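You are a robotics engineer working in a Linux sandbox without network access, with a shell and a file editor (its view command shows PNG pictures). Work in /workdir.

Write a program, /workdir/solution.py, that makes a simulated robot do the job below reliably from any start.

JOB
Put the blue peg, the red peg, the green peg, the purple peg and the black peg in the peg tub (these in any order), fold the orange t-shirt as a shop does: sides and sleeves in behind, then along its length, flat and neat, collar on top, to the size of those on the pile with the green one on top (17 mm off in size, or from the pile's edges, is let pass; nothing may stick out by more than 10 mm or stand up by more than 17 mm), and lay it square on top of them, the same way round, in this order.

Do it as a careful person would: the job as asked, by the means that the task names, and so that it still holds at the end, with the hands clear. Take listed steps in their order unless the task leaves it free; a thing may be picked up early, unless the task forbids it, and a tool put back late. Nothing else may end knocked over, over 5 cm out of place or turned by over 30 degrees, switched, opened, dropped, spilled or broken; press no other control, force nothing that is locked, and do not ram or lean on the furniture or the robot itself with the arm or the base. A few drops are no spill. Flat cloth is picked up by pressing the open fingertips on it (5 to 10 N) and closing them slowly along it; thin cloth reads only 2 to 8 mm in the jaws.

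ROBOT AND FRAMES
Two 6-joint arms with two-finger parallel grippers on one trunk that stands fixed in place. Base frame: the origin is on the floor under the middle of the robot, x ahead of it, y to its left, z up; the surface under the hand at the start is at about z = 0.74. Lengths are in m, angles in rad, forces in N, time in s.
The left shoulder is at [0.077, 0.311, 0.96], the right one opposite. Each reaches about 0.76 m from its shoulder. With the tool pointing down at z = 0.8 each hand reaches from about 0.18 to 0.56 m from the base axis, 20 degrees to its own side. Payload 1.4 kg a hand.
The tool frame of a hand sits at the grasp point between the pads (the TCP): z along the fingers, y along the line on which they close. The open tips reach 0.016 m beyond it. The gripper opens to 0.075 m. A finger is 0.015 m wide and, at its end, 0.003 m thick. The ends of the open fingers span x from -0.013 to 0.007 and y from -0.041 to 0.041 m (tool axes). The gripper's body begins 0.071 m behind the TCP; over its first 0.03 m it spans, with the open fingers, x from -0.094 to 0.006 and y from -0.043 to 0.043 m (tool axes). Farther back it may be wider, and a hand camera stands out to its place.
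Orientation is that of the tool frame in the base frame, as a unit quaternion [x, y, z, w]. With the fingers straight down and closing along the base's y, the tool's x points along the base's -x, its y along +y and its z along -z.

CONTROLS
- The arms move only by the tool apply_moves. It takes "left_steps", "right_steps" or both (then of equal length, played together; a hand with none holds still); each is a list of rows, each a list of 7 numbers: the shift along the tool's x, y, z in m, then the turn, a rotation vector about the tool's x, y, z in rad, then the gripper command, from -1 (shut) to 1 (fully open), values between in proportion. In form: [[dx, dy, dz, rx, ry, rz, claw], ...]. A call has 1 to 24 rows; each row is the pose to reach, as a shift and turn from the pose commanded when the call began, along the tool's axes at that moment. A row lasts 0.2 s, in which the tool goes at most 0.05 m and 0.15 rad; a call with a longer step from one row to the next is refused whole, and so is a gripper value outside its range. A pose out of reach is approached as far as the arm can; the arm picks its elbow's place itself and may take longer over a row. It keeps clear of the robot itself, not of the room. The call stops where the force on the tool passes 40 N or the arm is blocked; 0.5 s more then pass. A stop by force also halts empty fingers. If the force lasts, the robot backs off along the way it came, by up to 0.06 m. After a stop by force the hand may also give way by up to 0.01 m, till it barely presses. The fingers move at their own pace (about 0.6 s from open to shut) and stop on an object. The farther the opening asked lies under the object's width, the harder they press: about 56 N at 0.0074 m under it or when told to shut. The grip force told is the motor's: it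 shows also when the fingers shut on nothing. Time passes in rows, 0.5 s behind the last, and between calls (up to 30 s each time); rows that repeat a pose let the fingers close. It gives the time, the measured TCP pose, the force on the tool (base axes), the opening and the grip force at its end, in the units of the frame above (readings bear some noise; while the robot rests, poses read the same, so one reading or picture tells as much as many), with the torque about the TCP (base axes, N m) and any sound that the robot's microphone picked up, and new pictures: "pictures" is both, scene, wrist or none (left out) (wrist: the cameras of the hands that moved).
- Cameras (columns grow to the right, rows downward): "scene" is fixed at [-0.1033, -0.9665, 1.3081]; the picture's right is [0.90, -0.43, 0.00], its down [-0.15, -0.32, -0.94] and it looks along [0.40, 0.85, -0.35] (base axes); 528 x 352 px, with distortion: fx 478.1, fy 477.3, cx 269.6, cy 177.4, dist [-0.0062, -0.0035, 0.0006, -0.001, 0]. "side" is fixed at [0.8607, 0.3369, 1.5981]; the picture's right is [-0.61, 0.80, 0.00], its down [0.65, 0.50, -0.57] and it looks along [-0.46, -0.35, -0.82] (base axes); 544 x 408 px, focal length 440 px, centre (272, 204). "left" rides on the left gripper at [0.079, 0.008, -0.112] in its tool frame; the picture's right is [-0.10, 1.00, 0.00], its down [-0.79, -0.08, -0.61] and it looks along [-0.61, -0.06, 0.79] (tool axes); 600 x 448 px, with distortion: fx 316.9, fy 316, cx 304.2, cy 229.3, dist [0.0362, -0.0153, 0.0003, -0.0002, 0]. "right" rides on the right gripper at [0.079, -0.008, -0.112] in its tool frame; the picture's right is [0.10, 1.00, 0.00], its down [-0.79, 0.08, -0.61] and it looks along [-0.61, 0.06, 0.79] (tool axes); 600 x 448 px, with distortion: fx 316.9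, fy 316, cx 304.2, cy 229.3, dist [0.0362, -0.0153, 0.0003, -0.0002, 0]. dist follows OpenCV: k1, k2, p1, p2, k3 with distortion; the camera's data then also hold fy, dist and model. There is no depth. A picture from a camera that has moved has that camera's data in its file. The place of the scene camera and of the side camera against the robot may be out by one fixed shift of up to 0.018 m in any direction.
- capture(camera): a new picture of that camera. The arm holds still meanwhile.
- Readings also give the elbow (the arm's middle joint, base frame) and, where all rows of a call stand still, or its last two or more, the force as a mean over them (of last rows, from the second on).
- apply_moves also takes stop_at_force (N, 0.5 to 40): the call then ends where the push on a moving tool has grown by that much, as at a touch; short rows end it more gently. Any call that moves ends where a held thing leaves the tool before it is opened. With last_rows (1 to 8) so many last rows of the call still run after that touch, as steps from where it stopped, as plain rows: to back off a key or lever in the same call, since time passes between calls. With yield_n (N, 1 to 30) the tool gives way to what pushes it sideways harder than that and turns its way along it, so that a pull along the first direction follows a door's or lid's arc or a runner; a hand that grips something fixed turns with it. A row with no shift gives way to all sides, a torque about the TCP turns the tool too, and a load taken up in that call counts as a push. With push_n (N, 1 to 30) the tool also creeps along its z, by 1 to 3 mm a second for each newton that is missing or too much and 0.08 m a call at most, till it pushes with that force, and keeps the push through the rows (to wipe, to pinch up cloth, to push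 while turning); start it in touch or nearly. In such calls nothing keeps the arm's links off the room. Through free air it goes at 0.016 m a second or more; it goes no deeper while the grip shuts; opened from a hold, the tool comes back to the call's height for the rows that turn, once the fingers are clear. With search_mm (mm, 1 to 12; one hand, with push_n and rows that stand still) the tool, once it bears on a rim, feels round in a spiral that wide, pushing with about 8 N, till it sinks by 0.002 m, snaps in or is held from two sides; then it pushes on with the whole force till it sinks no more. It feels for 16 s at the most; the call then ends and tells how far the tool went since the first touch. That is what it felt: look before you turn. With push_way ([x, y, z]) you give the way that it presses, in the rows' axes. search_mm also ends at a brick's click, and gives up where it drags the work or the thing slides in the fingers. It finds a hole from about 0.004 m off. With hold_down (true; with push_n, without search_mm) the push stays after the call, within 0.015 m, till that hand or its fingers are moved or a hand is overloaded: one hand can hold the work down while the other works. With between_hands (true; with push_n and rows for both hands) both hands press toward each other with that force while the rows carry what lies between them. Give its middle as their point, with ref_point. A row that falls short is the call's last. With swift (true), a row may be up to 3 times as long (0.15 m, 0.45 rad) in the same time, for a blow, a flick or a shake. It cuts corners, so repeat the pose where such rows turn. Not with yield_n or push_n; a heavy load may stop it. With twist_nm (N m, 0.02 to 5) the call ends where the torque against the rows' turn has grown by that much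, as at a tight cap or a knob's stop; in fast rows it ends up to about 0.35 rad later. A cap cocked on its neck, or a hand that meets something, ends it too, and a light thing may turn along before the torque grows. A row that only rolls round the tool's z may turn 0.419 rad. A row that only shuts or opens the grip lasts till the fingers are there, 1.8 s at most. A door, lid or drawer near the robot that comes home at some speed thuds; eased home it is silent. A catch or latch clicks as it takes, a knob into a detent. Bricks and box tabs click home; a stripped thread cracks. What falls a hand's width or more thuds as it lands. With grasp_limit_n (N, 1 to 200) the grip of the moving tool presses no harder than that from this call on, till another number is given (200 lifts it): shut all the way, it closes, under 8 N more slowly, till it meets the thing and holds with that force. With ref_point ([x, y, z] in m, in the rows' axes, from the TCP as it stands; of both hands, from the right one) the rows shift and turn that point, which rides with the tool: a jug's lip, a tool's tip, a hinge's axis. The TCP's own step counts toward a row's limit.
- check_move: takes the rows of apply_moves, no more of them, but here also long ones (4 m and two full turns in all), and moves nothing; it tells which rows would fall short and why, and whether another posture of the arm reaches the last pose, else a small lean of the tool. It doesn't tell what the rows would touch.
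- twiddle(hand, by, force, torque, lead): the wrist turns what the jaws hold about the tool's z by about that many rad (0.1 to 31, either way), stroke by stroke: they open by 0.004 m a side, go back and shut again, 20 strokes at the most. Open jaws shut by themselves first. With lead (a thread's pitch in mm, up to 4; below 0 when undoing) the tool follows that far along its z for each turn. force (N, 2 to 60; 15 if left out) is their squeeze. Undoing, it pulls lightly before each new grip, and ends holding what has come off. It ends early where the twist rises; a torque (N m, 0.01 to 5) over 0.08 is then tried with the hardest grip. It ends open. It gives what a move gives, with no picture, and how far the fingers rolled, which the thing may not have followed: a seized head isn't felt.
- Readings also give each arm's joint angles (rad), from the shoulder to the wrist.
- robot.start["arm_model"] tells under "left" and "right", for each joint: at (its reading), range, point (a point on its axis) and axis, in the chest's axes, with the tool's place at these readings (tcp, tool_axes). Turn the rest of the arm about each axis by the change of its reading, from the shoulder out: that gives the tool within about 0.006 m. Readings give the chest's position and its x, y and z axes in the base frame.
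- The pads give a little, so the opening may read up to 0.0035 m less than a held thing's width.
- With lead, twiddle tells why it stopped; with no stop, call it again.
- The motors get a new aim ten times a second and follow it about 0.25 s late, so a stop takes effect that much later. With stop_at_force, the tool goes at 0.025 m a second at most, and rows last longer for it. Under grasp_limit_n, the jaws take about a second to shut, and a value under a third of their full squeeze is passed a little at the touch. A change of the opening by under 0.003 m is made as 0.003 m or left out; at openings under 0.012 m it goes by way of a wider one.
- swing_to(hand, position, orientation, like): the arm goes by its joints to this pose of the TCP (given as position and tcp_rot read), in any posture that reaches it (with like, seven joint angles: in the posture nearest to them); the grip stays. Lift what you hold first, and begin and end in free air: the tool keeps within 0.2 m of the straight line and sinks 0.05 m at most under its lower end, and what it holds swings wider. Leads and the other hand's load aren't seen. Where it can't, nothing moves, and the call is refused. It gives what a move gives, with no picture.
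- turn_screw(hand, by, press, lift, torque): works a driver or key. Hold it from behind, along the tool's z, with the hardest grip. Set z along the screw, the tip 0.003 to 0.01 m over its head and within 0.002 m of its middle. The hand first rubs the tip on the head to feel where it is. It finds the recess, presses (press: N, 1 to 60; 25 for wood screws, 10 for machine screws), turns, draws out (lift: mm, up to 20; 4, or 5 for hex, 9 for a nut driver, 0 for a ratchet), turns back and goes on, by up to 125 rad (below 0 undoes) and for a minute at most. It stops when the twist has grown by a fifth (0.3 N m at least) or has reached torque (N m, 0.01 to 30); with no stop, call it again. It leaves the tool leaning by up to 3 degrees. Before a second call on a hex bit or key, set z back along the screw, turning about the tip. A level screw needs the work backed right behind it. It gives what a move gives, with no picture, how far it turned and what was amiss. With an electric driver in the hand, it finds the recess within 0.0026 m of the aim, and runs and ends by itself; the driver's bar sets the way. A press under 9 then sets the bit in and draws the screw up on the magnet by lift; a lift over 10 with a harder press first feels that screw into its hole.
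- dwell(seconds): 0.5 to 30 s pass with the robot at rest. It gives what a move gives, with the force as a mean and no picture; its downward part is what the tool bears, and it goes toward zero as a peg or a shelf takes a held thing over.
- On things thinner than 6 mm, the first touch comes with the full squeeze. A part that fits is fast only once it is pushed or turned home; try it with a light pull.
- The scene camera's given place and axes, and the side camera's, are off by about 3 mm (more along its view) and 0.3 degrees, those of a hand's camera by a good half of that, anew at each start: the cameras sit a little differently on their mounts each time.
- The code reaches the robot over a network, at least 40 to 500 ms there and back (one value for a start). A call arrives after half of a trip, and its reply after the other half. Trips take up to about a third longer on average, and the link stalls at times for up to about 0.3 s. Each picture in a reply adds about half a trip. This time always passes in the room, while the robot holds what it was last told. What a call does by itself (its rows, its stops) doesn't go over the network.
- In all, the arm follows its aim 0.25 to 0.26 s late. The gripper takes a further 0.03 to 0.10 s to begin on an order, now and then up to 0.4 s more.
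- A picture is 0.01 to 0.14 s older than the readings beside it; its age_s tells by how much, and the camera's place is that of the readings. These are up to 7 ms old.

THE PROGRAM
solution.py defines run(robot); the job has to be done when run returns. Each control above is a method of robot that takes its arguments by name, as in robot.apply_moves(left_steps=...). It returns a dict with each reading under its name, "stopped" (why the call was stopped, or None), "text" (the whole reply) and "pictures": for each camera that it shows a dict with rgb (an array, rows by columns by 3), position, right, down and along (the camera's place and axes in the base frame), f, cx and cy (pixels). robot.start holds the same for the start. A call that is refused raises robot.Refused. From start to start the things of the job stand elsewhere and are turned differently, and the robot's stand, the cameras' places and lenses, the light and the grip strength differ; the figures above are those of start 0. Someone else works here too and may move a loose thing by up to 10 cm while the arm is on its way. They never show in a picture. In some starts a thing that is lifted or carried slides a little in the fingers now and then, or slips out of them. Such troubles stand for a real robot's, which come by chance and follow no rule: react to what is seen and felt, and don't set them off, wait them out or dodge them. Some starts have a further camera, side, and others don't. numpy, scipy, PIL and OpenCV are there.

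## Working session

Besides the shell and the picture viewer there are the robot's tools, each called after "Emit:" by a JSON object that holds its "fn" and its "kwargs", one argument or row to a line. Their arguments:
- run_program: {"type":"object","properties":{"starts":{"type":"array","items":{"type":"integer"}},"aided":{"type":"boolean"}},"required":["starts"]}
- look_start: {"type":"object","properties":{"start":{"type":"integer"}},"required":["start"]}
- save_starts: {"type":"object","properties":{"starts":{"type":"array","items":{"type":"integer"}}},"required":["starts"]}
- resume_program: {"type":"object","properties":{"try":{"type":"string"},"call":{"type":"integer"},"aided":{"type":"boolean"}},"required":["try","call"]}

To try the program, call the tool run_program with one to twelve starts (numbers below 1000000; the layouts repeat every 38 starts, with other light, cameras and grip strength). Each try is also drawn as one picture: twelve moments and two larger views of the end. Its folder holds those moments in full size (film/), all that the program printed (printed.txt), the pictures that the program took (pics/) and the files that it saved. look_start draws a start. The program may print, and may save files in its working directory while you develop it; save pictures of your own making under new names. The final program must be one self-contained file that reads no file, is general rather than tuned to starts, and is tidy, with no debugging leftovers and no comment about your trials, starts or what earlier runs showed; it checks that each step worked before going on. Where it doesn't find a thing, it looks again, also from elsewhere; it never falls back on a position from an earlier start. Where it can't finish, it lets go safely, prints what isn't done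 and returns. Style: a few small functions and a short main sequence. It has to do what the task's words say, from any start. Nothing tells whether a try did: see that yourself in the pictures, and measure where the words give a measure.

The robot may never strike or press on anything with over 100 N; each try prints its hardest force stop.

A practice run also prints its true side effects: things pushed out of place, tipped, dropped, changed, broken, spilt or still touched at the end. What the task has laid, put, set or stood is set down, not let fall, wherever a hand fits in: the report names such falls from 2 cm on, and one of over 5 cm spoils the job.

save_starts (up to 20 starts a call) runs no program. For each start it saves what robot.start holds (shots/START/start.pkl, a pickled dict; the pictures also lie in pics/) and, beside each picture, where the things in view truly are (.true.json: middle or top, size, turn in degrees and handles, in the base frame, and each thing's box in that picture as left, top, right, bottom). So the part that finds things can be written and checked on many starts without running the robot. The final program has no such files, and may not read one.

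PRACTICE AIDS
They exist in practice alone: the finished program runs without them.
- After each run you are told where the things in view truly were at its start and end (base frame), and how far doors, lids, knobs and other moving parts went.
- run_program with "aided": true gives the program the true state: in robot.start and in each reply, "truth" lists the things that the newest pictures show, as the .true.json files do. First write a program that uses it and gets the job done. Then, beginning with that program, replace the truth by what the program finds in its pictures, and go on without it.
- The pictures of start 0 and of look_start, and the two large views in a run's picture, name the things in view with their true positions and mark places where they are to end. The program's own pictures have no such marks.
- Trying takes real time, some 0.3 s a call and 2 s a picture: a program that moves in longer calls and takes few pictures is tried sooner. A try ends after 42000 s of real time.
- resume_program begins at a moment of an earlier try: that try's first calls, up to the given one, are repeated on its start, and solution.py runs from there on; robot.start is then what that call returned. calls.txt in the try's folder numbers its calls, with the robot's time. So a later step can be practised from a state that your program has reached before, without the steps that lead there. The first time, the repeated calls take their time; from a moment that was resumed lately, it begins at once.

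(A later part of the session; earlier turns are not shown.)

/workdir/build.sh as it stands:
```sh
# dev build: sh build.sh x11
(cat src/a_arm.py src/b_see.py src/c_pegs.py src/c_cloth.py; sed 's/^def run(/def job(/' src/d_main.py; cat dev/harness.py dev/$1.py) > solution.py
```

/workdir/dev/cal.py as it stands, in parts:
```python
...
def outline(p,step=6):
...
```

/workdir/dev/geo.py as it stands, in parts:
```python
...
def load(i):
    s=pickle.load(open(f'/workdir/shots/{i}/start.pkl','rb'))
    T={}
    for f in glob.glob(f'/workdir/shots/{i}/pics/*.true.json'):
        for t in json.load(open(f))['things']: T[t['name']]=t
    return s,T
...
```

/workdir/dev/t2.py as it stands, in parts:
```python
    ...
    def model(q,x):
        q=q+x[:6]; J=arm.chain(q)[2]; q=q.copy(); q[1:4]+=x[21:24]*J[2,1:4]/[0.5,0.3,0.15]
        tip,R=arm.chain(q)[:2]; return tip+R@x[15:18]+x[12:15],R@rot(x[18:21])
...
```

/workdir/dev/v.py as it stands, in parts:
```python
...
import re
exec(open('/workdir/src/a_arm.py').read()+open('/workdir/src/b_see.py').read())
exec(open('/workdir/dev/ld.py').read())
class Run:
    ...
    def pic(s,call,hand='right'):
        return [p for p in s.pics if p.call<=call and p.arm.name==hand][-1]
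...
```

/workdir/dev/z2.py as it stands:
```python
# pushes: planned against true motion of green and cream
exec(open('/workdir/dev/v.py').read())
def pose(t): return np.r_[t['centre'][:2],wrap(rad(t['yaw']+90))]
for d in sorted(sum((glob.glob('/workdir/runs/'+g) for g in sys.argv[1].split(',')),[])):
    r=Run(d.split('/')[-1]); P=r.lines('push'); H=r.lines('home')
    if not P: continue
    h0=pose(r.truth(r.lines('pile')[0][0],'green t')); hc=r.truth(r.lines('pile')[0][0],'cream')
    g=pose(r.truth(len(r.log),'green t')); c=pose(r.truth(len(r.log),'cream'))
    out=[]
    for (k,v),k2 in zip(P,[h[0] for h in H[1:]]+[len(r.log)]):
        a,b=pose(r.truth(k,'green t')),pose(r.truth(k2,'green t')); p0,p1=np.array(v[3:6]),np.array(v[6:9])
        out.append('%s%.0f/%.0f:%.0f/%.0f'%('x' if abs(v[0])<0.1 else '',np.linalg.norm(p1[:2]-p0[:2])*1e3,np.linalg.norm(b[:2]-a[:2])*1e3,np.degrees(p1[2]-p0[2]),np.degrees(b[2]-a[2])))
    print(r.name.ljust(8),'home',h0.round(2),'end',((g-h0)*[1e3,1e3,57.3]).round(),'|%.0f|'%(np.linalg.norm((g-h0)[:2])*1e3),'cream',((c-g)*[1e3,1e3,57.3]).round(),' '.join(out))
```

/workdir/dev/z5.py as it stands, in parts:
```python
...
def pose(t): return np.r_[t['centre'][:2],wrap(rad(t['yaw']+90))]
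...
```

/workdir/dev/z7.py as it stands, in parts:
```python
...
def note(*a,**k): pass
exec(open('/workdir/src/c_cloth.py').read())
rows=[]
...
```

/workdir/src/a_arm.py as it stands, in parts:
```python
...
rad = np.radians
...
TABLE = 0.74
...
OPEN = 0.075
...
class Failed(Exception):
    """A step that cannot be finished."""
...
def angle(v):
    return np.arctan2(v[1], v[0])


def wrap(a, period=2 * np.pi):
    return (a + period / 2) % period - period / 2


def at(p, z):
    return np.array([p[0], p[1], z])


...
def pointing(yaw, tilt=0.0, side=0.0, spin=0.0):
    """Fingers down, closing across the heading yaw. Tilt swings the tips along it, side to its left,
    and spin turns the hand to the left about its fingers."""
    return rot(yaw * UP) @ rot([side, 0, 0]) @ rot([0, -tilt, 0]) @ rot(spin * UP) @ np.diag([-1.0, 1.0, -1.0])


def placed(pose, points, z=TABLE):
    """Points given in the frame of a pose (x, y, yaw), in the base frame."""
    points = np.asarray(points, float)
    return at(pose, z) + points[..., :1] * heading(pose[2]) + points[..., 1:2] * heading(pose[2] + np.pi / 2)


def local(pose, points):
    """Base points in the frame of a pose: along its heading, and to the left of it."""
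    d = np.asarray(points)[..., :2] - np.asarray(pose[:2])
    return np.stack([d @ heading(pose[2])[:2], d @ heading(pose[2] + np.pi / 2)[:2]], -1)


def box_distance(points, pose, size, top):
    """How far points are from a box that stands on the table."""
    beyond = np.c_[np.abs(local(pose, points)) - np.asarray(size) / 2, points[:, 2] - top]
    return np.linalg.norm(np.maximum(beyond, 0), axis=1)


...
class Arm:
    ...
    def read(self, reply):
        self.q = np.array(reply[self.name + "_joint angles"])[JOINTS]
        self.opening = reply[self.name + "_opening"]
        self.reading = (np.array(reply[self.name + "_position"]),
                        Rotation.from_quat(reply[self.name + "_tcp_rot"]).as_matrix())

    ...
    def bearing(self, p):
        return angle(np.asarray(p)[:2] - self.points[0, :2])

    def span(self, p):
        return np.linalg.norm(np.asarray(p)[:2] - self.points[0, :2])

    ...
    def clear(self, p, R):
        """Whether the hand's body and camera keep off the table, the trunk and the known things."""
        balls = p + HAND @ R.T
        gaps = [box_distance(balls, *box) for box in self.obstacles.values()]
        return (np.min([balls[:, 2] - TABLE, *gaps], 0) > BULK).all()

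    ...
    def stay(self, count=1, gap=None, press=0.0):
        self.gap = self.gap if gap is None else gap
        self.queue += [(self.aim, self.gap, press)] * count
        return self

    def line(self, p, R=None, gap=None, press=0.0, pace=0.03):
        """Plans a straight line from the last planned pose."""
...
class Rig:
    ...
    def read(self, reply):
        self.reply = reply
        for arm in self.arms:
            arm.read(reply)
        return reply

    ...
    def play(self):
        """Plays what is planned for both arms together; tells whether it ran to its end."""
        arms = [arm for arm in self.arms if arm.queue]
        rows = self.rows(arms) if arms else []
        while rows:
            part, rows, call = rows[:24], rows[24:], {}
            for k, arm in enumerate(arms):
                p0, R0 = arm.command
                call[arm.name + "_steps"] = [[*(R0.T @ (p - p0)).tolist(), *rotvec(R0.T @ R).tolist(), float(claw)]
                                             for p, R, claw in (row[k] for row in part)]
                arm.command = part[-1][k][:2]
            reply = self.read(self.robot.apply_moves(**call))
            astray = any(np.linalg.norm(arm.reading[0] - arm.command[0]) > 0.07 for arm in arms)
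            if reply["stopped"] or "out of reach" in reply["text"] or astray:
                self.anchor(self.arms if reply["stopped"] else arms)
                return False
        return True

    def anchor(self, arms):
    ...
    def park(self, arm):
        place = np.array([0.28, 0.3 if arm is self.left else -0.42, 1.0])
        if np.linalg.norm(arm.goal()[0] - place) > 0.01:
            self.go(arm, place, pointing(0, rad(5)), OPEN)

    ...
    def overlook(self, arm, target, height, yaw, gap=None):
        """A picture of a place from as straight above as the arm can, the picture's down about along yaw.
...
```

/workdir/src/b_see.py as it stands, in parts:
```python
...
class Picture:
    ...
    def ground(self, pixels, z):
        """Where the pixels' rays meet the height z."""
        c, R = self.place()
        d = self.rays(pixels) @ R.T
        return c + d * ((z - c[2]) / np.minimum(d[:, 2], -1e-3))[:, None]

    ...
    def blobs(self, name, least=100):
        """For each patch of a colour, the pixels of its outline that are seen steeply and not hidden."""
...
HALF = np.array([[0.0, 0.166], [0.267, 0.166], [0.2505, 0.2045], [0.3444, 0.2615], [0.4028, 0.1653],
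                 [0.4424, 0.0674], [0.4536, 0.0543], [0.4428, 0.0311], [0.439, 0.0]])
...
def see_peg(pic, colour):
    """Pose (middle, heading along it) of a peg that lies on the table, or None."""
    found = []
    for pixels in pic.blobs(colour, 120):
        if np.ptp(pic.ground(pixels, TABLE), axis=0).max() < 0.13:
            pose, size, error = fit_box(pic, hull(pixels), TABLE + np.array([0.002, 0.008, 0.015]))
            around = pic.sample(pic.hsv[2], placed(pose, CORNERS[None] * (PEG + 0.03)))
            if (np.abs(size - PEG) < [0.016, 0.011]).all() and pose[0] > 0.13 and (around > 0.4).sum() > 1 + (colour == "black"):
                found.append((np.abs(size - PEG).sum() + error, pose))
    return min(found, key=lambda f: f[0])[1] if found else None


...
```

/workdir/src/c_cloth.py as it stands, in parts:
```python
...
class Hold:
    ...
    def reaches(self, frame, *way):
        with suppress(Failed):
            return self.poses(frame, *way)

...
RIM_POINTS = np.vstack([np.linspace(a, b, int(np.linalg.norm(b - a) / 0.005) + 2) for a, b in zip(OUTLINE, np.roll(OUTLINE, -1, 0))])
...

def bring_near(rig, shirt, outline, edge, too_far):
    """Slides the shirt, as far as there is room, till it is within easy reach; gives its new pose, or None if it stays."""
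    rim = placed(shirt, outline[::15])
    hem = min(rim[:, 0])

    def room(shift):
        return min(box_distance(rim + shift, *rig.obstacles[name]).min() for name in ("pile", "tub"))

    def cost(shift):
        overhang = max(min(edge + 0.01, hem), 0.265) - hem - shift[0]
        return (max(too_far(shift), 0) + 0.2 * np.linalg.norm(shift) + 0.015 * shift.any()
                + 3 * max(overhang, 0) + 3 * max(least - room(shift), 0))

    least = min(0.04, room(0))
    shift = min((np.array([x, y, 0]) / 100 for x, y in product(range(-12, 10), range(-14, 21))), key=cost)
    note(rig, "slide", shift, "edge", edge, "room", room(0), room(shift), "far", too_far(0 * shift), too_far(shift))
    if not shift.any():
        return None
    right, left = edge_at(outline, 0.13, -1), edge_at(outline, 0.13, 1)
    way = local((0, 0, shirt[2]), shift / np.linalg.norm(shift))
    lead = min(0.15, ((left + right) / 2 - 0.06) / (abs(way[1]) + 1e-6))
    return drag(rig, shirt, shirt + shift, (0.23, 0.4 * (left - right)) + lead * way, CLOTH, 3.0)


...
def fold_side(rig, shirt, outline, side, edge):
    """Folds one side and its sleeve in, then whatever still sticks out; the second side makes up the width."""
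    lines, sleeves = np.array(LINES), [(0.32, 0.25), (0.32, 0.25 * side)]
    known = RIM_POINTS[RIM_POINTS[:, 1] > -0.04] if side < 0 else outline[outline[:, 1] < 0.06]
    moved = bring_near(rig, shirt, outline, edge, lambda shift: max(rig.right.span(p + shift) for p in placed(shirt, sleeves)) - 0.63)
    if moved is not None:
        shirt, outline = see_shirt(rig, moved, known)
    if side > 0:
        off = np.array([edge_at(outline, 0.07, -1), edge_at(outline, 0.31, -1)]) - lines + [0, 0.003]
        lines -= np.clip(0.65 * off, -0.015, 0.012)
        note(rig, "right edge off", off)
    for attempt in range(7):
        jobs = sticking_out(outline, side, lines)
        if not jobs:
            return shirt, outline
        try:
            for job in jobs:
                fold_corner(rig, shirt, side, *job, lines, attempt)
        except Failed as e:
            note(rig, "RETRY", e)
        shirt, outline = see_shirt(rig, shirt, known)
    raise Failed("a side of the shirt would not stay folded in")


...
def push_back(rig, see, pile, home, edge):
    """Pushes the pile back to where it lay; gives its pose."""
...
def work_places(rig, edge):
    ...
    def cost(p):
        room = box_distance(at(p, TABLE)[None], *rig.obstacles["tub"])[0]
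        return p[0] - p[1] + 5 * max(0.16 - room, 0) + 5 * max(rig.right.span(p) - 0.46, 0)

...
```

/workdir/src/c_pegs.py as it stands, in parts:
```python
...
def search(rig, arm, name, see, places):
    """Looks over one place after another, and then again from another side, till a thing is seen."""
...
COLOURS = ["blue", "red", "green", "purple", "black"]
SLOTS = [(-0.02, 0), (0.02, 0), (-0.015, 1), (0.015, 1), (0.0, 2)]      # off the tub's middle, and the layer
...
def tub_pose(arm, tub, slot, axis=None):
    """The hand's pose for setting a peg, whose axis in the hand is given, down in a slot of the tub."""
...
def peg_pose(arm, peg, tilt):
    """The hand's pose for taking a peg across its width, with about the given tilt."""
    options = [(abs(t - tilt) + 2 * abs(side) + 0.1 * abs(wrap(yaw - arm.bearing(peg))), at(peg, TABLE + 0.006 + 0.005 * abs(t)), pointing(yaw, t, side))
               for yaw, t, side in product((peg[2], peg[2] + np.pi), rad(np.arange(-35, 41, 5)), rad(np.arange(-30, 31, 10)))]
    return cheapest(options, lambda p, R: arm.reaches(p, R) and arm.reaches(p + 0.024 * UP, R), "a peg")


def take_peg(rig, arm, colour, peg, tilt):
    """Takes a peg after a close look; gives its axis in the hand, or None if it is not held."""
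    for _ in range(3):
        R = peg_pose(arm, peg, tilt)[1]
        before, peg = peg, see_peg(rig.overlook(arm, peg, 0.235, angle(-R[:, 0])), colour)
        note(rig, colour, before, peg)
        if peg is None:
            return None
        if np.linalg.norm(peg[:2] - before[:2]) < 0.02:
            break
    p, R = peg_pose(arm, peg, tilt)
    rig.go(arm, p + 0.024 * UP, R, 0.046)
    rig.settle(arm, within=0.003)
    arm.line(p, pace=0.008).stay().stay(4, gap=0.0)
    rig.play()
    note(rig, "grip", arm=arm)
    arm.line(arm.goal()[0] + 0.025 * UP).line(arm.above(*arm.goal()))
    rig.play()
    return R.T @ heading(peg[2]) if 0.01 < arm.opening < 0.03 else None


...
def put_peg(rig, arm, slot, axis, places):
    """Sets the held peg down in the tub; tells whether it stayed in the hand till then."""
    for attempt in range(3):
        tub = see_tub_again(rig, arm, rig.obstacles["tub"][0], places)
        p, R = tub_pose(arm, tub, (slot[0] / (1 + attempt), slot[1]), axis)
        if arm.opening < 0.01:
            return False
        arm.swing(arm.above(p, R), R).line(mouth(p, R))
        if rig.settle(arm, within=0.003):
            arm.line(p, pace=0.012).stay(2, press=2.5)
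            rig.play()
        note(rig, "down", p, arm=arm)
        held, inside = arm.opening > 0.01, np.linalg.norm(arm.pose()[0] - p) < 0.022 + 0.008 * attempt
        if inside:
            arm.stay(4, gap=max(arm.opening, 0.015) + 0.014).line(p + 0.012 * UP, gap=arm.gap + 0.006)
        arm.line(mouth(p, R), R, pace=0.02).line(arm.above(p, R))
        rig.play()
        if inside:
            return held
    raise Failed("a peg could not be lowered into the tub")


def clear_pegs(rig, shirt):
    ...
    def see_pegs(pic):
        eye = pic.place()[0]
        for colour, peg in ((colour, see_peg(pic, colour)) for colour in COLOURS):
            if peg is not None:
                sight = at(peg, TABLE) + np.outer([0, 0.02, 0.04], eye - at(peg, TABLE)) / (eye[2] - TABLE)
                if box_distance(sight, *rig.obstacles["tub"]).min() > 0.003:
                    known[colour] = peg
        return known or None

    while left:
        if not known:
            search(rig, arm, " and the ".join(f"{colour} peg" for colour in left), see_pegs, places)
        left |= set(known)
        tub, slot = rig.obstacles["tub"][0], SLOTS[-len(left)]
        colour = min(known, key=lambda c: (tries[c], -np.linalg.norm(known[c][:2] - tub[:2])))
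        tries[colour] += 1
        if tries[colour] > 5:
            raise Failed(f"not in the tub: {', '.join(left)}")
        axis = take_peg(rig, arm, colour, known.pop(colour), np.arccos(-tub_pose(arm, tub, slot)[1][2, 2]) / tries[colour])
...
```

```bash
cd /workdir; python3 - <<'EOF'
import re
def sub(path, old, new):
    s = open(path).read(); assert s.count(old) == 1, (path, old, s.count(old)); open(path, 'w').write(s.replace(old, new))

sub('src/b_see.py', '''    found = []
    for pixels in pic.blobs(colour, 120):
        if np.ptp(pic.ground(pixels, TABLE), axis=0).max() < 0.13:
''', '''    found, tubs = [], [cv2.convexHull(pixels.astype(np.float32)) for pixels in pic.blobs("yellow", 300)]
    for pixels in pic.blobs(colour, 120):
        in_tub = any(cv2.pointPolygonTest(tub, pixels.mean(0).tolist(), False) > 0 for tub in tubs)
        if not in_tub and np.ptp(pic.ground(pixels, TABLE), axis=0).max() < 0.13:
''')

sub('src/c_pegs.py', '''    options = [(abs(t - tilt) + 2 * abs(side) + 0.1 * abs(wrap(yaw - arm.bearing(peg))), at(peg, TABLE + 0.006 + 0.005 * abs(t)), pointing(yaw, t, side))
               for yaw, t, side in product((peg[2], peg[2] + np.pi), rad(np.arange(-35, 41, 5)), rad(np.arange(-30, 31, 10)))]
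''', '''    options = []
    for yaw, t, side in product((peg[2], peg[2] + np.pi), rad(np.arange(-35, 41, 5)), rad(np.arange(-30, 31, 10))):
        p, R = at(peg, TABLE + 0.006 + 0.005 * abs(t)), pointing(yaw, t, side)
        cramped = not arm.clear(p - [0.02, 0, 0], R)
        options.append((abs(t - tilt) + 2 * abs(side) + 0.1 * abs(wrap(yaw - arm.bearing(peg))) + 0.3 * cramped, p, R))
''')

sub('src/c_pegs.py', '''    arm.line(p, pace=0.008).stay().stay(4, gap=0.0)
    rig.play()
    note(rig, "grip", arm=arm)
''', '''    arm.line(p, pace=0.008).stay()
    if rig.play() or np.linalg.norm(arm.pose()[0] - p) < 0.008:
        arm.stay(4, gap=0.0)
        rig.play()
    note(rig, "grip", arm=arm)
''')

sub('src/c_pegs.py', '''tells whether it stayed in the hand till then."""''', '''tells whether it stayed in the hand on the way there."""''')
sub('src/c_pegs.py', '''        held, inside = arm.opening > 0.01, np.linalg''', '''        inside = np.linalg''')
sub('src/c_pegs.py', '''            return held
''', '''            return True
''')

s = open('src/c_pegs.py').read()
i = s.index('    while left:\n')
s = s[:i] + '''    for _ in range(16):
        tub, slot, axis = rig.obstacles["tub"][0], SLOTS[min(len(COLOURS) - len(left), 4)], None
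        if left and not known:
            search(rig, arm, " and the ".join(f"{colour} peg" for colour in left), see_pegs, places)
        elif not known and not see_pegs(rig.overlook(arm, tub, 0.4, -np.pi / 2)):
            return rig.park(arm)
        colour = min(known, key=lambda c: (tries[c], -np.linalg.norm(known[c][:2] - tub[:2])))
        tries[colour] += 1
        with suppress(Failed):
            axis = take_peg(rig, arm, colour, known.pop(colour), np.arccos(-tub_pose(arm, tub, slot)[1][2, 2]) / tries[colour])
        if axis is not None:
            left = left - {colour} if put_peg(rig, arm, slot, axis, places) else left | {colour}
        arm.gap = OPEN
    raise Failed(f"not in the tub: {', '.join(left or [colour])}")
'''
open('src/c_pegs.py', 'w').write(s)

sub('src/c_cloth.py', '''    known = RIM_POINTS[RIM_POINTS[:, 1] > -0.04] if side < 0 else outline[outline[:, 1] < 0.06]
    moved = bring_near(rig, shirt, outline, edge, lambda shift: max(rig.right.span(p + shift) for p in placed(shirt, sleeves)) - 0.63)
''', '''    known = RIM_POINTS[RIM_POINTS[:, 1] > -0.04] if side < 0 else outline[outline[:, 1] < 0.06]

    def awkward(shift):
        far = max(rig.right.span(p + shift) for p in placed(shirt, sleeves)) - 0.63
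        return max(far, 0) + 3 * max(0.045 - room(rig, placed(shirt, HALF[3:4] * [1, side]) + shift), 0)

    moved = bring_near(rig, shirt, outline, edge, awkward)
''')
sub('src/c_cloth.py', '''def bring_near(rig, shirt, outline, edge, too_far):
    """Slides the shirt, as far as there is room, till it is within easy reach; gives its new pose, or None if it stays."""
    rim = placed(shirt, outline[::15])
    hem = min(rim[:, 0])

    def room(shift):
        return min(box_distance(rim + shift, *rig.obstacles[name]).min() for name in ("pile", "tub"))

    def cost(shift):
        overhang = max(min(edge + 0.01, hem), 0.265) - hem - shift[0]
        return (max(too_far(shift), 0) + 0.2 * np.linalg.norm(shift) + 0.015 * shift.any()
                + 3 * max(overhang, 0) + 3 * max(least - room(shift), 0))

    least = min(0.04, room(0))
    shift = min((np.array([x, y, 0]) / 100 for x, y in product(range(-12, 10), range(-14, 21))), key=cost)
    note(rig, "slide", shift, "edge", edge, "room", room(0), room(shift), "far", too_far(0 * shift), too_far(shift))
''', '''def room(rig, points):
    return min(box_distance(points, *rig.obstacles[name]).min() for name in ("pile", "tub"))


def bring_near(rig, shirt, outline, edge, awkward):
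    """Slides the shirt, as far as there is room, to where it is least awkward; gives its new pose, or None if it stays."""
    rim = placed(shirt, outline[::15])
    hem, least = min(rim[:, 0]), min(0.04, room(rig, rim))

    def cost(shift):
        overhang = max(min(edge + 0.01, hem), 0.265) - hem - shift[0]
        return (max(awkward(shift), 0) + 0.2 * np.linalg.norm(shift) + 0.015 * shift.any()
                + 3 * max(overhang, 0) + 3 * max(least - room(rig, rim + shift), 0))

    shift = min((np.array([x, y, 0]) / 100 for x, y in product(range(-12, 10), range(-14, 21))), key=cost)
    note(rig, "slide", shift, "edge", edge, "room", room(rig, rim), room(rig, rim + shift), "far", awkward(0 * shift), awkward(shift))
''')
sub('src/c_cloth.py', '''        room = box_distance(at(p, TABLE)[None], *rig.obstacles["tub"])[0]
        return p[0] - p[1] + 5 * max(0.16 - room, 0)''', '''        gap = box_distance(at(p, TABLE)[None], *rig.obstacles["tub"])[0]
        return p[0] - p[1] + 5 * max(0.16 - gap, 0)''')
EOF
python3 -c "
import pickle; h=pickle.load(open('dev/homes.pkl','rb')); print(type(h), len(h)); print(list(h.items())[:3] if isinstance(h,dict) else h[:3])"; grep -l homes.pkl dev/*.py; cat dev/v.py; cat dev/z5.py
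```

```text
<class 'dict'> 37
[(36, {'name': 'folded green t-shirt', 'centre': [0.485, -0.619, 0.771], 'size': [0.189, 0.229, 0.021], 'yaw': -94.0, 'tilt': 0, 'foot_top_z': [0.761, 0.782]}), (10, {'name': 'folded green t-shirt', 'centre': [0.455, -0.611, 0.771], 'size': [0.189, 0.229, 0.021], 'yaw': -67.0, 'tilt': 0, 'foot_top_z': [0.761, 0.782]}), (12, {'name': 'folded green t-shirt', 'centre': [0.305, -0.552, 0.771], 'size': [0.189, 0.229, 0.021], 'yaw': -95.0, 'tilt': 0, 'foot_top_z': [0.761, 0.782]})]
dev/fake.py
dev/ps.py
"""Helpers: load a run with its calibration; ortho views."""
import re
exec(open('/workdir/src/a_arm.py').read()+open('/workdir/src/b_see.py').read())
exec(open('/workdir/dev/ld.py').read())
class Run:
    def __init__(s,name):
        s.d=glob.glob('/workdir/runs/'+name)[-1]; s.name=s.d.split('/')[-1].replace('start','')
        s.st,s.arms,s.pics,s.log=load_run(s.d); s.txt=open(s.d+'/dev.txt').read()
        f=glob.glob(s.d+'/strip.pkl')+glob.glob(s.d+'/found.pkl')
        if f:
            A=pickle.load(open(f[0],'rb'))[1]
            for h,a in s.arms.items(): a.errors,a.shift=A[h]['errors'],A[h]['shift']
    def lines(s,tag):
        out=[]
        for l in s.txt.split('\n'):
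            m=re.match(r'\[.*?\] #(\d+) '+tag+r'\b(.*)',l)
            if m: out.append((int(m.group(1)),[float(x) for x in re.findall(r'-?\d+\.\d*(?:e-?\d+)?',m.group(2))]))
        return out
    def pic(s,call,hand='right'):
        return [p for p in s.pics if p.call<=call and p.arm.name==hand][-1]
    def truth(s,call,name):
        for _,_,r in s.log[:call][::-1]:
            for t in r.get('truth') or []:
                if name in t['name']: return t
def view(pic,pose,z,half=(0.16,0.14),res=0.001,box=None):
    U,V=np.meshgrid(np.arange(half[0],-half[0],-res),np.arange(half[1],-half[1],-res),indexing='ij')
    Gd=placed(pose,np.stack([U,V],-1),z); hid=pic.hidden; pic.__dict__['hidden']=np.zeros_like(hid)
    im=np.nan_to_num(np.dstack([pic.sample(pic.colour[...,k],Gd) for k in (2,1,0)])*215).clip(0,255).astype(np.uint8); pic.__dict__['hidden']=hid
    if box is not None:
        for g,col in ((0,(255,0,0)),(0.01,(0,0,255))):
            cv2.rectangle(im,(int((half[1]-box[1]/2-g)/res),int((half[0]-box[0]/2-g)/res)),(int((half[1]+box[1]/2+g)/res),int((half[0]+box[0]/2+g)/res)),col,1)
    return im
# empirical push model
exec(open('/workdir/dev/v.py').read())
def pose(t): return np.r_[t['centre'][:2],wrap(rad(t['yaw']+90))]
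A=[]
for d in sorted(sum((glob.glob('/workdir/runs/'+g) for g in sys.argv[1].split(',')),[])):
    r=Run(d.split('/')[-1]); P=r.lines('push'); H=r.lines('home')
    for (k,v),k2 in zip(P,[h[0] for h in H[1:]]+[len(r.log)]):
        a,b=pose(r.truth(k,'green t')),pose(r.truth(k2,'green t')); c=pose(r.truth(k,'cream')); p0,p1=np.array(v[3:6]),np.array(v[6:9]); w=v[0]
        L=np.linalg.norm(p1[:2]-p0[:2])
        if L<0.02 or np.linalg.norm(b[:2]-a[:2])<0.005 or r.name=='023_238': continue
        spot=placed(p0,v[1:3]); fr=np.r_[(a[:2]+c[:2])/2,a[2]+w]; e=local(fr,spot)[1]; e0=local((0,0,w),v[1:3])[1]
        A.append([abs(w)<0.1,L,e0,e,wrap(p0[2]-a[2]),p1[2]-p0[2],*local(np.r_[a[:2],a[2]+w],b),b[2]-a[2],*local(np.r_[p0[:2],p0[2]+w],p1),*local(np.r_[a[:2],a[2]],p0)])
A=np.array(A); pickle.dump(A,open('/tmp/z5.pkl','wb'))
for x in (0,1):
    B=A[A[:,0]==x]; L,e0,e,dy,pl,adv,lat,th,padv,plat,eu,ev=B[:,1:].T
    print('side',x,len(B),'estimate error u,v,yaw',eu.mean(),eu.std(),ev.mean(),ev.std(),np.degrees(dy.mean()),np.degrees(dy.std()))
    def reg(name,y,*X):
        X=np.c_[X]; c=np.linalg.lstsq(X,y,rcond=None)[0]; print('  ',name,c,'res',(y-X@c).std().round(4),'of',y.std().round(4))
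    reg('turn~plan',th,pl,L); reg('turn~e0',th,e0*L,L); reg('turn~e0,(e-e0),dy',th,e0*L,(e-e0)*L,dy*L,L)
    reg('lat~turn',lat,th*L,L); reg('lat~turn,dy',lat,th*L,dy*L,L); reg('adv',adv-L,np.abs(e0)*np.abs(th),np.ones(len(L)))
    for b in np.unique(e0.round(3)):
        m=(np.abs(e0-b)<0.001)&(L>0.07)
        if m.any(): print('   e0',b,m.sum(),'curv',(th/L)[m].mean().round(2),(th/L)[m].std().round(2),'adv',(adv/L)[m].mean().round(2),'lat',(lat/L)[m].mean().round(2),'planned lat',(plat/L)[m].mean().round(2))
```

```bash
cd /workdir; cat dev/ps.py; python3 dev/z5.py '022*,023*'; python3 dev/z2.py '023*'
```

```text
"""2-D quasi-static check of the steering."""
exec(open('/workdir/dev/v.py').read())
import time
src=open("/workdir/src/c_cloth.py").read()
for kv in os.environ.get("SUB","").split(";;"):
    if kv: a,b=kv.split("=>"); assert a in src,a; src=src.replace(a,b)
exec(src)
if len(sys.argv)>1 and sys.argv[1]!='-': exec(open(sys.argv[1]).read())

def note(*a,**k):
    if V: print(*[np.round(x,3) if not isinstance(x,str) else x for x in a[1:]])
V=0
r=Run('017_start93'); arm0=r.arms['right']
class A:
    def __init__(s): s.points=arm0.points; s.reaches=arm0.reaches; s.p=None
    def line(s,p,R=None,pace=0):
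        R=s.R if R is None else R
        for t in np.linspace(0,1,int(np.linalg.norm(p-s.p)/0.0004)+2)[1:]:
            c=s.p+t*(p-s.p); y=s.R[:,0]+t*(R[:,0]-s.R[:,0]); y=rot([0,0,W['dyaw']])@y
            f=np.array([c+0.009*y,c-0.009*y])+W['dp']
            if s.f is not None and c[2]<0.77: world(s.f,f)
            s.f=f
        s.p,s.R=p,R; return s
    def stay(s): return s
    def pose(s): return s.p,s.R
def world(f0,f1):
    x=W['x']; c2=W['c']**2; half=PACKET/2
    for it in range(3):
        for a,b in zip(f0,f1):
            l=local(x,b); d=half-np.abs(l)
            if d.min()<=0: continue
            k=d.argmin(); n=np.zeros(2); n[k]=-np.sign(l[k]); t=np.array([-n[1],n[0]])
            J=np.array([[1,0,-l[1]],[0,1,l[0]]]); Am=np.diag([1,1,1/c2]); M=J@Am@J.T
            slip=(l-local(W['x0'],a))@t; F=np.linalg.solve(M,d[k]*n+slip*t)
            if F@n<=0 or abs(F@t)>W['mu']*(F@n):
                F=n+W['mu']*np.sign(F@t)*t; F*=d[k]/(n@M@F)
            v=Am@J.T@F; x=np.r_[placed(x,v[:2])[:2],x[2]+v[2]]
    W['x']=W['x0']=x
class Rg:
    def __init__(s): s.right=A(); s.obstacles={}; s.n=0
    def go(s,a,p,R,g): a.p,a.R,a.f=p,R,None; s.n+=1; W['dp']=np.r_[rng.normal(0,0.007,2),0]; W['dyaw']=rng.normal(0,0.03)
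    def settle(s,*a,**k): pass
    def play(s): return True
def touch(rig,hands,*a):
    rig.go(rig.right,*hands[rig.right],0)
arm0.obstacles={"trunk": ((0, 0, 0), (0.33, 1.02), 0.85), "shoulders": ((0, 0, 0), (0.24, 0.9), 1.05)}
H=pickle.load(open('dev/homes.pkl','rb')); rng=np.random.default_rng(int(os.environ.get('SEED',0))); out=[]
for k in sorted(H):
  for rep in range(int(os.environ.get('REP',3))):
    home=np.r_[H[k]['centre'][:2],rad(H[k]['yaw']+90)]; edge=min(rng.uniform(0.2,0.3),home[0]-0.16)
    way=0.0
    x=np.array([max(edge+0.105,0.385),-0.23,way])+rng.normal(0,[0.006,0.006,0.13]); W=dict(x=x,x0=x,c=rng.uniform(0.08,0.15),mu=rng.uniform(0.2,1.0)); rig=Rg()
    V=os.environ.get('V')==str(k)
    see=lambda g:W['x']+rng.normal(0,[0.005,0.007,0.05])
    t=time.time(); push_back(rig,see,x+rng.normal(0,[0.003,0.003,0.02]),home,edge); e=W['x']-home
    out.append((np.linalg.norm(e[:2])*1e3,abs(np.degrees(e[2])),rig.n))
    if out[-1][0]>40 or out[-1][1]>24 or V: print(k,home.round(2),'from',x.round(2),'edge %.2f c %.2f mu %.2f'%(edge,W['c'],W['mu']),'err',(e*[1e3,1e3,57.3]).round(),'pushes',rig.n,round(time.time()-t,1))
out=np.array(out); print('mean',out.mean(0).round(1),'p95',np.percentile(out,95,axis=0).round(1),'max',out.max(0).round(1))
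side 0 109 estimate error u,v,yaw -0.0014085657625152864 0.007040327583920628 -0.0004858200971499275 0.005252901568848129 0.23220547197826927 3.2112719996809886
   turn~plan [ 1.8436 -0.0608] res 0.078 of 0.3041
   turn~e0 [-142.5151   -0.0625] res 0.0776 of 0.3041
   turn~e0,(e-e0),dy [-146.7092  -80.6035    0.2892   -0.2294] res 0.0573 of 0.3041
   lat~turn [ 0.4675 -0.0113] res 0.0046 of 0.0138
   lat~turn,dy [ 0.4617  0.6894 -0.0114] res 0.0032 of 0.0138
   adv [-0.6565 -0.004 ] res 0.0075 of 0.0106
   e0 -0.046 4 curv 6.76 0.46 adv 0.72 lat 0.24 planned lat 0.14
   e0 -0.026 10 curv 4.02 0.54 adv 0.87 lat 0.2 planned lat 0.08
   e0 -0.013 19 curv 1.68 0.87 adv 0.93 lat 0.08 planned lat 0.04
   e0 -0.0 23 curv 0.02 0.72 adv 0.96 lat -0.02 planned lat -0.0
   e0 0.013 18 curv -2.18 0.74 adv 0.95 lat -0.13 planned lat -0.04
   e0 0.026 10 curv -3.9 1.13 adv 0.87 lat -0.17 planned lat -0.08
   e0 0.045 4 curv -7.26 0.41 adv 0.71 lat -0.31 planned lat -0.15
   e0 0.071 3 curv -8.67 0.67 adv 0.58 lat -0.27 planned lat -0.21
side 1 16 estimate error u,v,yaw -0.0030125754373349564 0.0051331373379938415 -0.003632744080800456 0.007574403326141849 -1.0814517956348169 3.1861462356568784
   turn~plan [1.429  0.1668] res 0.0378 of 0.1606
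   turn~e0 [-110.2037    0.1652] res 0.0379 of 0.1606
   turn~e0,(e-e0),dy [-116.3967    4.2038   10.117     0.3213] res 0.0291 of 0.1606
   lat~turn [0.4798 0.0118] res 0.0021 of 0.0062
   lat~turn,dy [0.4855 0.1615 0.0139] res 0.002 of 0.0062
   adv [-1.209   0.0006] res 0.0046 of 0.009
   e0 -0.0 2 curv -0.42 0.06 adv 1.01 lat -0.0 planned lat 0.0
   e0 0.013 1 curv -0.21 0.0 adv 1.02 lat 0.01 planned lat -0.04
   e0 0.045 1 curv -5.11 0.0 adv 0.73 lat -0.22 planned lat -0.15
023_228  home [ 0.55 -0.68 -0.23] end [-28.  -6.   3.] |29| cream [ 0. -1. -3.] 96/90:0/-1 96/94:0/-4 96/87:6/14 96/90:-6/-13 84/77:-5/-12 x96/98:0/-2
023_229  home [ 0.42 -0.59 -0.49] end [-49.  22.  -4.] |54| cream [-1.  7. -3.] 96/90:6/6 96/81:-6/-15 96/89:0/-2 84/56:-10/-22 24/13:0/-1
023_230  home [ 0.43 -0.5   0.05] end [-24.  -9.   5.] |26| cream [ 1.  7. -3.] 96/92:6/8 48/41:-3/-8 96/94:6/5 48/47:3/2
023_233  home [ 0.42 -0.55 -0.16] end [-29.  15.   6.] |33| cream [-1. -2. -3.] 96/87:6/9 96/89:-6/-15 96/90:0/-2 36/29:0/1
023_238  home [ 0.46 -0.61  0.4 ] end [-56.  50.  -7.] |75| cream [-23.  18.  -9.] 96/108:-6/-13 96/87:19/34 96/109:-6/-18 96/28:19/11 x24/0:8/0 x24/0:8/0 x24/0:8/0 x24/0:8/0 x24/0:8/0 x24/0:8/0 x24/0:8/0 x24/0:8/0
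023_245  home [ 0.5  -0.7  -0.24] end [-10.   5.  -3.] |11| cream [-1.  3. -3.] 96/90:6/12 96/89:0/-1 96/90:0/1 96/85:-11/-27 x48/49:0/0 96/83:0/2 36/34:-4/-9
023_249  home [ 0.41 -0.57 -0.17] end [-31.   0.  -1.] |31| cream [ 0. -1. -2.] 96/90:6/7 48/44:-6/-11 72/74:8/14 96/72:-19/-41 48/38:15/27 24/23:-3/-9 x24/0:8/0
023_251  home [ 0.49 -0.74 -0.4 ] end [-12.  18.  13.] |22| cream [ 0. -1. -3.] 96/90:0/2 96/106:0/-4 96/100:0/-1 x24/29:1/2 96/100:-6/-16 x24/32:0/0 96/104:0/-4
023_252  home [ 0.6  -0.64 -0.05] end [-11.  10.   4.] |15| cream [ 0.  2. -3.] 96/82:19/37 96/100:-11/-29 96/98:0/1 96/103:-6/-17 36/38:2/4 x72/72:0/-2
023_263  home [ 0.52 -0.59 -0.03] end [ 9. 16. 16.] |18| cream [ 0.  8. -3.] 96/84:11/25 96/93:0/-6 96/88:-6/-20 x36/35:0/-1 96/84:6/13
023_416  home [ 0.48 -0.62 -0.07] end [0. 3. 9.] |3| cream [ 2.  5. -3.] 96/87:11/21 84/76:10/19 95/68:-30/-49 x48/37:10/17 96/103:-6/-13 60/54:3/9
```

```bash
cd /workdir; cat > dev/ps2.py <<'EOF'
"""Steering under the measured push model."""
exec(open('/workdir/dev/v.py').read())
src=open("/workdir/src/c_cloth.py").read()
for kv in os.environ.get("SUB","").split(";;"):
    if kv: a,b=kv.split("=>"); assert a in src,a; src=src.replace(a,b)
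exec(src)
def note(*a,**k): pass
arm=Run('023_start229').arms['right']; arm.obstacles={"trunk": ((0, 0, 0), (0.35, 1.04), 0.865), "shoulders": ((0, 0, 0), (0.24, 0.9), 1.05)}
class Rg: right=arm
def push(rig,way,spot,path,clearance):
    W['n']+=1
    def poses(turn, tilt, spin):
        middle = spot + 0.009j * way * np.sign(turn)
        stops = [(path[0], middle - 0.032 * way), *((pose, middle - 0.003 * way) for pose in path)]
        hands = [(placed(pose, (c.real, c.imag), TABLE + 0.003), pointing(pose[2] + np.angle(way) + turn, tilt, 0, spin)) for pose, c in stops]
        return list(takewhile(lambda hand: arm.reaches(*hand), hands))
    best=[]
    for hand in product((0, 15, -15, 30, -30), (38, 45, 30), (90, -90)):
        best=max(best,poses(*rad(hand)),key=len)
        if len(best)==len(path)+1: break
    if len(best)<3: return path[0],True
    path=path[:len(best)-1]; L=0.012*(len(path)-1); w=np.angle(way); x=W['x']
    e=local((0,0,w),(spot.real,spot.imag))[1]+rng.normal(0,0.005); k=-(143 if abs(w)>0.1 else 110)*np.clip(e,-0.06,0.06)
    Lt=max(L-0.004+rng.normal(0,0.006),0); th=k*Lt; adv=Lt*(1-0.66*abs(e*k)); lat=0.4675*th*Lt-0.011*Lt+rng.normal(0,0.04)*Lt
    W['x']=np.r_[placed((*x[:2],x[2]+w),(adv,lat))[:2],x[2]+th]; W['log'].append('%s%.0f:%.0f'%('x'*int(abs(w)<.1),L*1e3,np.degrees(path[-1,2]-path[0,2])))
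    return path[-1],True
H=pickle.load(open('dev/homes.pkl','rb')); rng=np.random.default_rng(int(os.environ.get('SEED',0))); out=[]
for k in sorted(H):
  for rep in range(int(os.environ.get('REP',3))):
    home=np.r_[H[k]['centre'][:2],rad(H[k]['yaw']+90)]; edge=min(rng.uniform(0.2,0.3),home[0]-0.16)
    x=np.array([max(edge+0.105,0.385),-0.228-rng.uniform(0,0.03),0.05])+rng.normal(0,[0.01,0.01,0.1]); W=dict(x=x,n=0,log=[]); bias=rng.normal([0.004,0,0],[0.004,0.003,0.02])
    see=lambda g:W['x']+rng.normal(bias,[0.003,0.002,0.02])
    push_back(Rg,see,see(0),home,edge); e=W['x']-home
    out.append((np.linalg.norm(e[:2])*1e3,abs(np.degrees(e[2])),W['n'],e[0]*1e3,e[1]*1e3))
    if out[-1][0]>38 or out[-1][1]>24: print(k,home.round(2),'from',x.round(2),'edge %.2f'%edge,'err',(e*[1e3,1e3,57.3]).round(),*W['log'])
out=np.array(out); print('mean',out.mean(0).round(1),'p95',np.percentile(out,95,axis=0).round(1),'max',out.max(0).round(1))
EOF
(time python3 dev/ps2.py > /tmp/p1.txt) & (SUB='0.013j=>0.007j' python3 dev/ps2.py > /tmp/p2.txt); wait; cat /tmp/p1.txt /tmp/p2.txt
```

```text
1 [ 0.42 -0.59 -0.49] from [ 0.4  -0.24  0.06] edge 0.20 err [-37.  10.   2.] 96:6 96:-11 96:11 96:-19
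8 [ 0.44 -0.63 -0.51] from [ 0.37 -0.22 -0.09] edge 0.25 err [-66.  26.   4.] 96:11 96:6 96:-11 96:-11 36:0
16 [ 0.4  -0.67  0.49] from [ 0.39 -0.24  0.03] edge 0.24 err [47.  4. -3.] 96:-6 96:6 96:-11 96:30 84:-10 24:5
29 [ 0.44 -0.58 -0.28] from [ 0.36 -0.21  0.07] edge 0.22 err [-57.  14.   3.] 96:6 96:0 96:-11 96:0 24:-3
32 [ 0.47 -0.56 -0.07] from [ 0.38 -0.24 -0.04] edge 0.30 err [-39. -10.   2.] 96:11 96:0 96:-6 60:0
mean [17.4  4.4  5.9 -7.9  7.1] p95 [30.1 12.2  8.  14.5 21. ] max [71.1 17.5  9.  46.9 26.4]
29 [ 0.44 -0.58 -0.28] from [ 0.38 -0.26  0.2 ] edge 0.23 err [-42.  -4.   5.] 96:0 96:6 96:-19 36:-4 24:-3
mean [14.9  4.   5.5 -8.3  4.9] p95 [27.  11.6  8.   7.8 16.7] max [42.2 18.2  8.  19.  25.8]
real	1m3.287s
user	0m54.439s
sys	0m7.273s
```

```bash
cd /workdir; export REP=6; (SUB='0.013j=>0.007j' SEED=1 python3 dev/ps2.py > /tmp/p1.txt) & (SEED=1 SUB='0.013j=>0.007j;;[-5.5, -3.5, -2, -1, 0, 1, 2, 3.5, 5.5]=>[-8, -5.5, -3.5, -1.7, 0, 1.7, 3.5, 5.5, 8]' python3 dev/ps2.py > /tmp/p2.txt); wait; cat /tmp/p1.txt /tmp/p2.txt;  (SUB='0.013j=>0.007j;;0.005 * BENDS=>0.002 * BENDS' SEED=1 python3 dev/ps2.py > /tmp/p1.txt) & (SEED=1 SUB='0.013j=>0.007j;;[-5.5, -3.5, -2, -1, 0, 1, 2, 3.5, 5.5]=>[-8, -5.5, -3.5, -2, -1, 0, 1, 2, 3.5, 5.5, 8];;0.1 * (yaw - home=>0.07 * (yaw - home' python3 dev/ps2.py > /tmp/p2.txt); wait; cat /tmp/p1.txt /tmp/p2.txt
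```

```text
1 [ 0.42 -0.59 -0.49] from [ 0.39 -0.24  0.02] edge 0.24 err [-42.   8.   7.] 96:6 96:11 96:-19 84:-10
29 [ 0.44 -0.58 -0.28] from [ 0.39 -0.25 -0.08] edge 0.25 err [-48.   5.  12.] 96:11 96:11 96:-6 48:-6
mean [14.7  3.7  5.5 -8.8  5.5] p95 [28.7  9.5  7.   6.1 18.3] max [48.6 23.3  8.  20.4 25.7]
1 [ 0.42 -0.59 -0.49] from [ 0.38 -0.23 -0.09] edge 0.21 err [-40.   7.  10.] 96:9 96:9 96:-19 72:-7 24:-5
1 [ 0.42 -0.59 -0.49] from [ 0.38 -0.24 -0.06] edge 0.20 err [-50.   7.  13.] 96:9 96:0 96:0 60:-12
1 [ 0.42 -0.59 -0.49] from [ 0.39 -0.24  0.03] edge 0.26 err [-44.  22.   5.] 96:9 96:0 96:-19 60:-6
5 [ 0.42 -0.55 -0.16] from [ 0.36 -0.24  0.03] edge 0.25 err [-40.  -5.   6.] 96:9 96:9 96:-9 36:-7 24:-2
8 [ 0.44 -0.63 -0.51] from [ 0.38 -0.26  0.03] edge 0.26 err [-45.   3.  11.] 96:9 96:9 96:-19 96:-9 24:-5
mean [15.3  4.1  5.6 -9.   5.4] p95 [30.2  9.9  8.   8.5 17.5] max [50.4 17.6  9.  23.7 22.8]
11 [ 0.56 -0.78 -0.28] from [ 0.4  -0.25  0.13] edge 0.30 err [ 3. 10. 29.] 84:10 84:-5 96:-6 96:-6 96:-6 96:-6 24:0 24:0
11 [ 0.56 -0.78 -0.28] from [ 0.39 -0.25  0.06] edge 0.26 err [ 1. 40. -7.] 96:6 96:-6 96:-6 96:0 96:-11 x96:-30 x60:7
mean [14.6  3.3  5.5 -8.6  5.5] p95 [28.6  7.8  8.   7.7 17.6] max [40.3 29.   9.  16.  40.3]
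1 [ 0.42 -0.59 -0.49] from [ 0.38 -0.24 -0.06] edge 0.20 err [-53.   6.  19.] 96:11 96:-6 96:0 60:-3
mean [14.8  4.9  5.5 -8.1  5. ] p95 [25.  15.2  7.  11.1 18.4] max [53.7 21.7  9.  19.3 28.3]
```

```bash
cd /workdir; sed -i 's/push_back(Rg,see,see(0),home,edge)/push_back(Rg,see,see(0),home+[float(os.environ.get("HB",0)),0,0],edge)/' dev/ps2.py; export REP=10; (HB=0.008 SUB='0.013j=>0.007j;;0.005 * BENDS=>0.003 * BENDS;;0.1 * (yaw - home=>0.08 * (yaw - home' SEED=2 python3 dev/ps2.py > /tmp/p1.txt) & (HB=0.008 SEED=2 SUB='0.013j=>0.007j' python3 dev/ps2.py > /tmp/p2.txt); wait; cat /tmp/p1.txt /tmp/p2.txt
```

```text
mean [11.8  4.1  5.5 -1.   5. ] p95 [22.8 10.5  8.  15.  18.5] max [34.8 19.9  9.  31.6 28.4]
1 [ 0.42 -0.59 -0.49] from [ 0.4  -0.24 -0.03] edge 0.24 err [-42.  12.  16.] 96:6 96:0 84:5 84:-10
1 [ 0.42 -0.59 -0.49] from [ 0.39 -0.25  0.03] edge 0.26 err [-41.  -3.  11.] 96:6 96:-11 96:-6 72:-8
8 [ 0.44 -0.63 -0.51] from [ 0.38 -0.23  0.04] edge 0.23 err [-40.  11.   8.] 96:6 96:6 96:-11 96:-19 24:-3
mean [13.3  4.   5.5 -2.5  4.4] p95 [26.  11.6  8.  13.6 18.7] max [43.5 19.4  9.  29.8 24.7]
```

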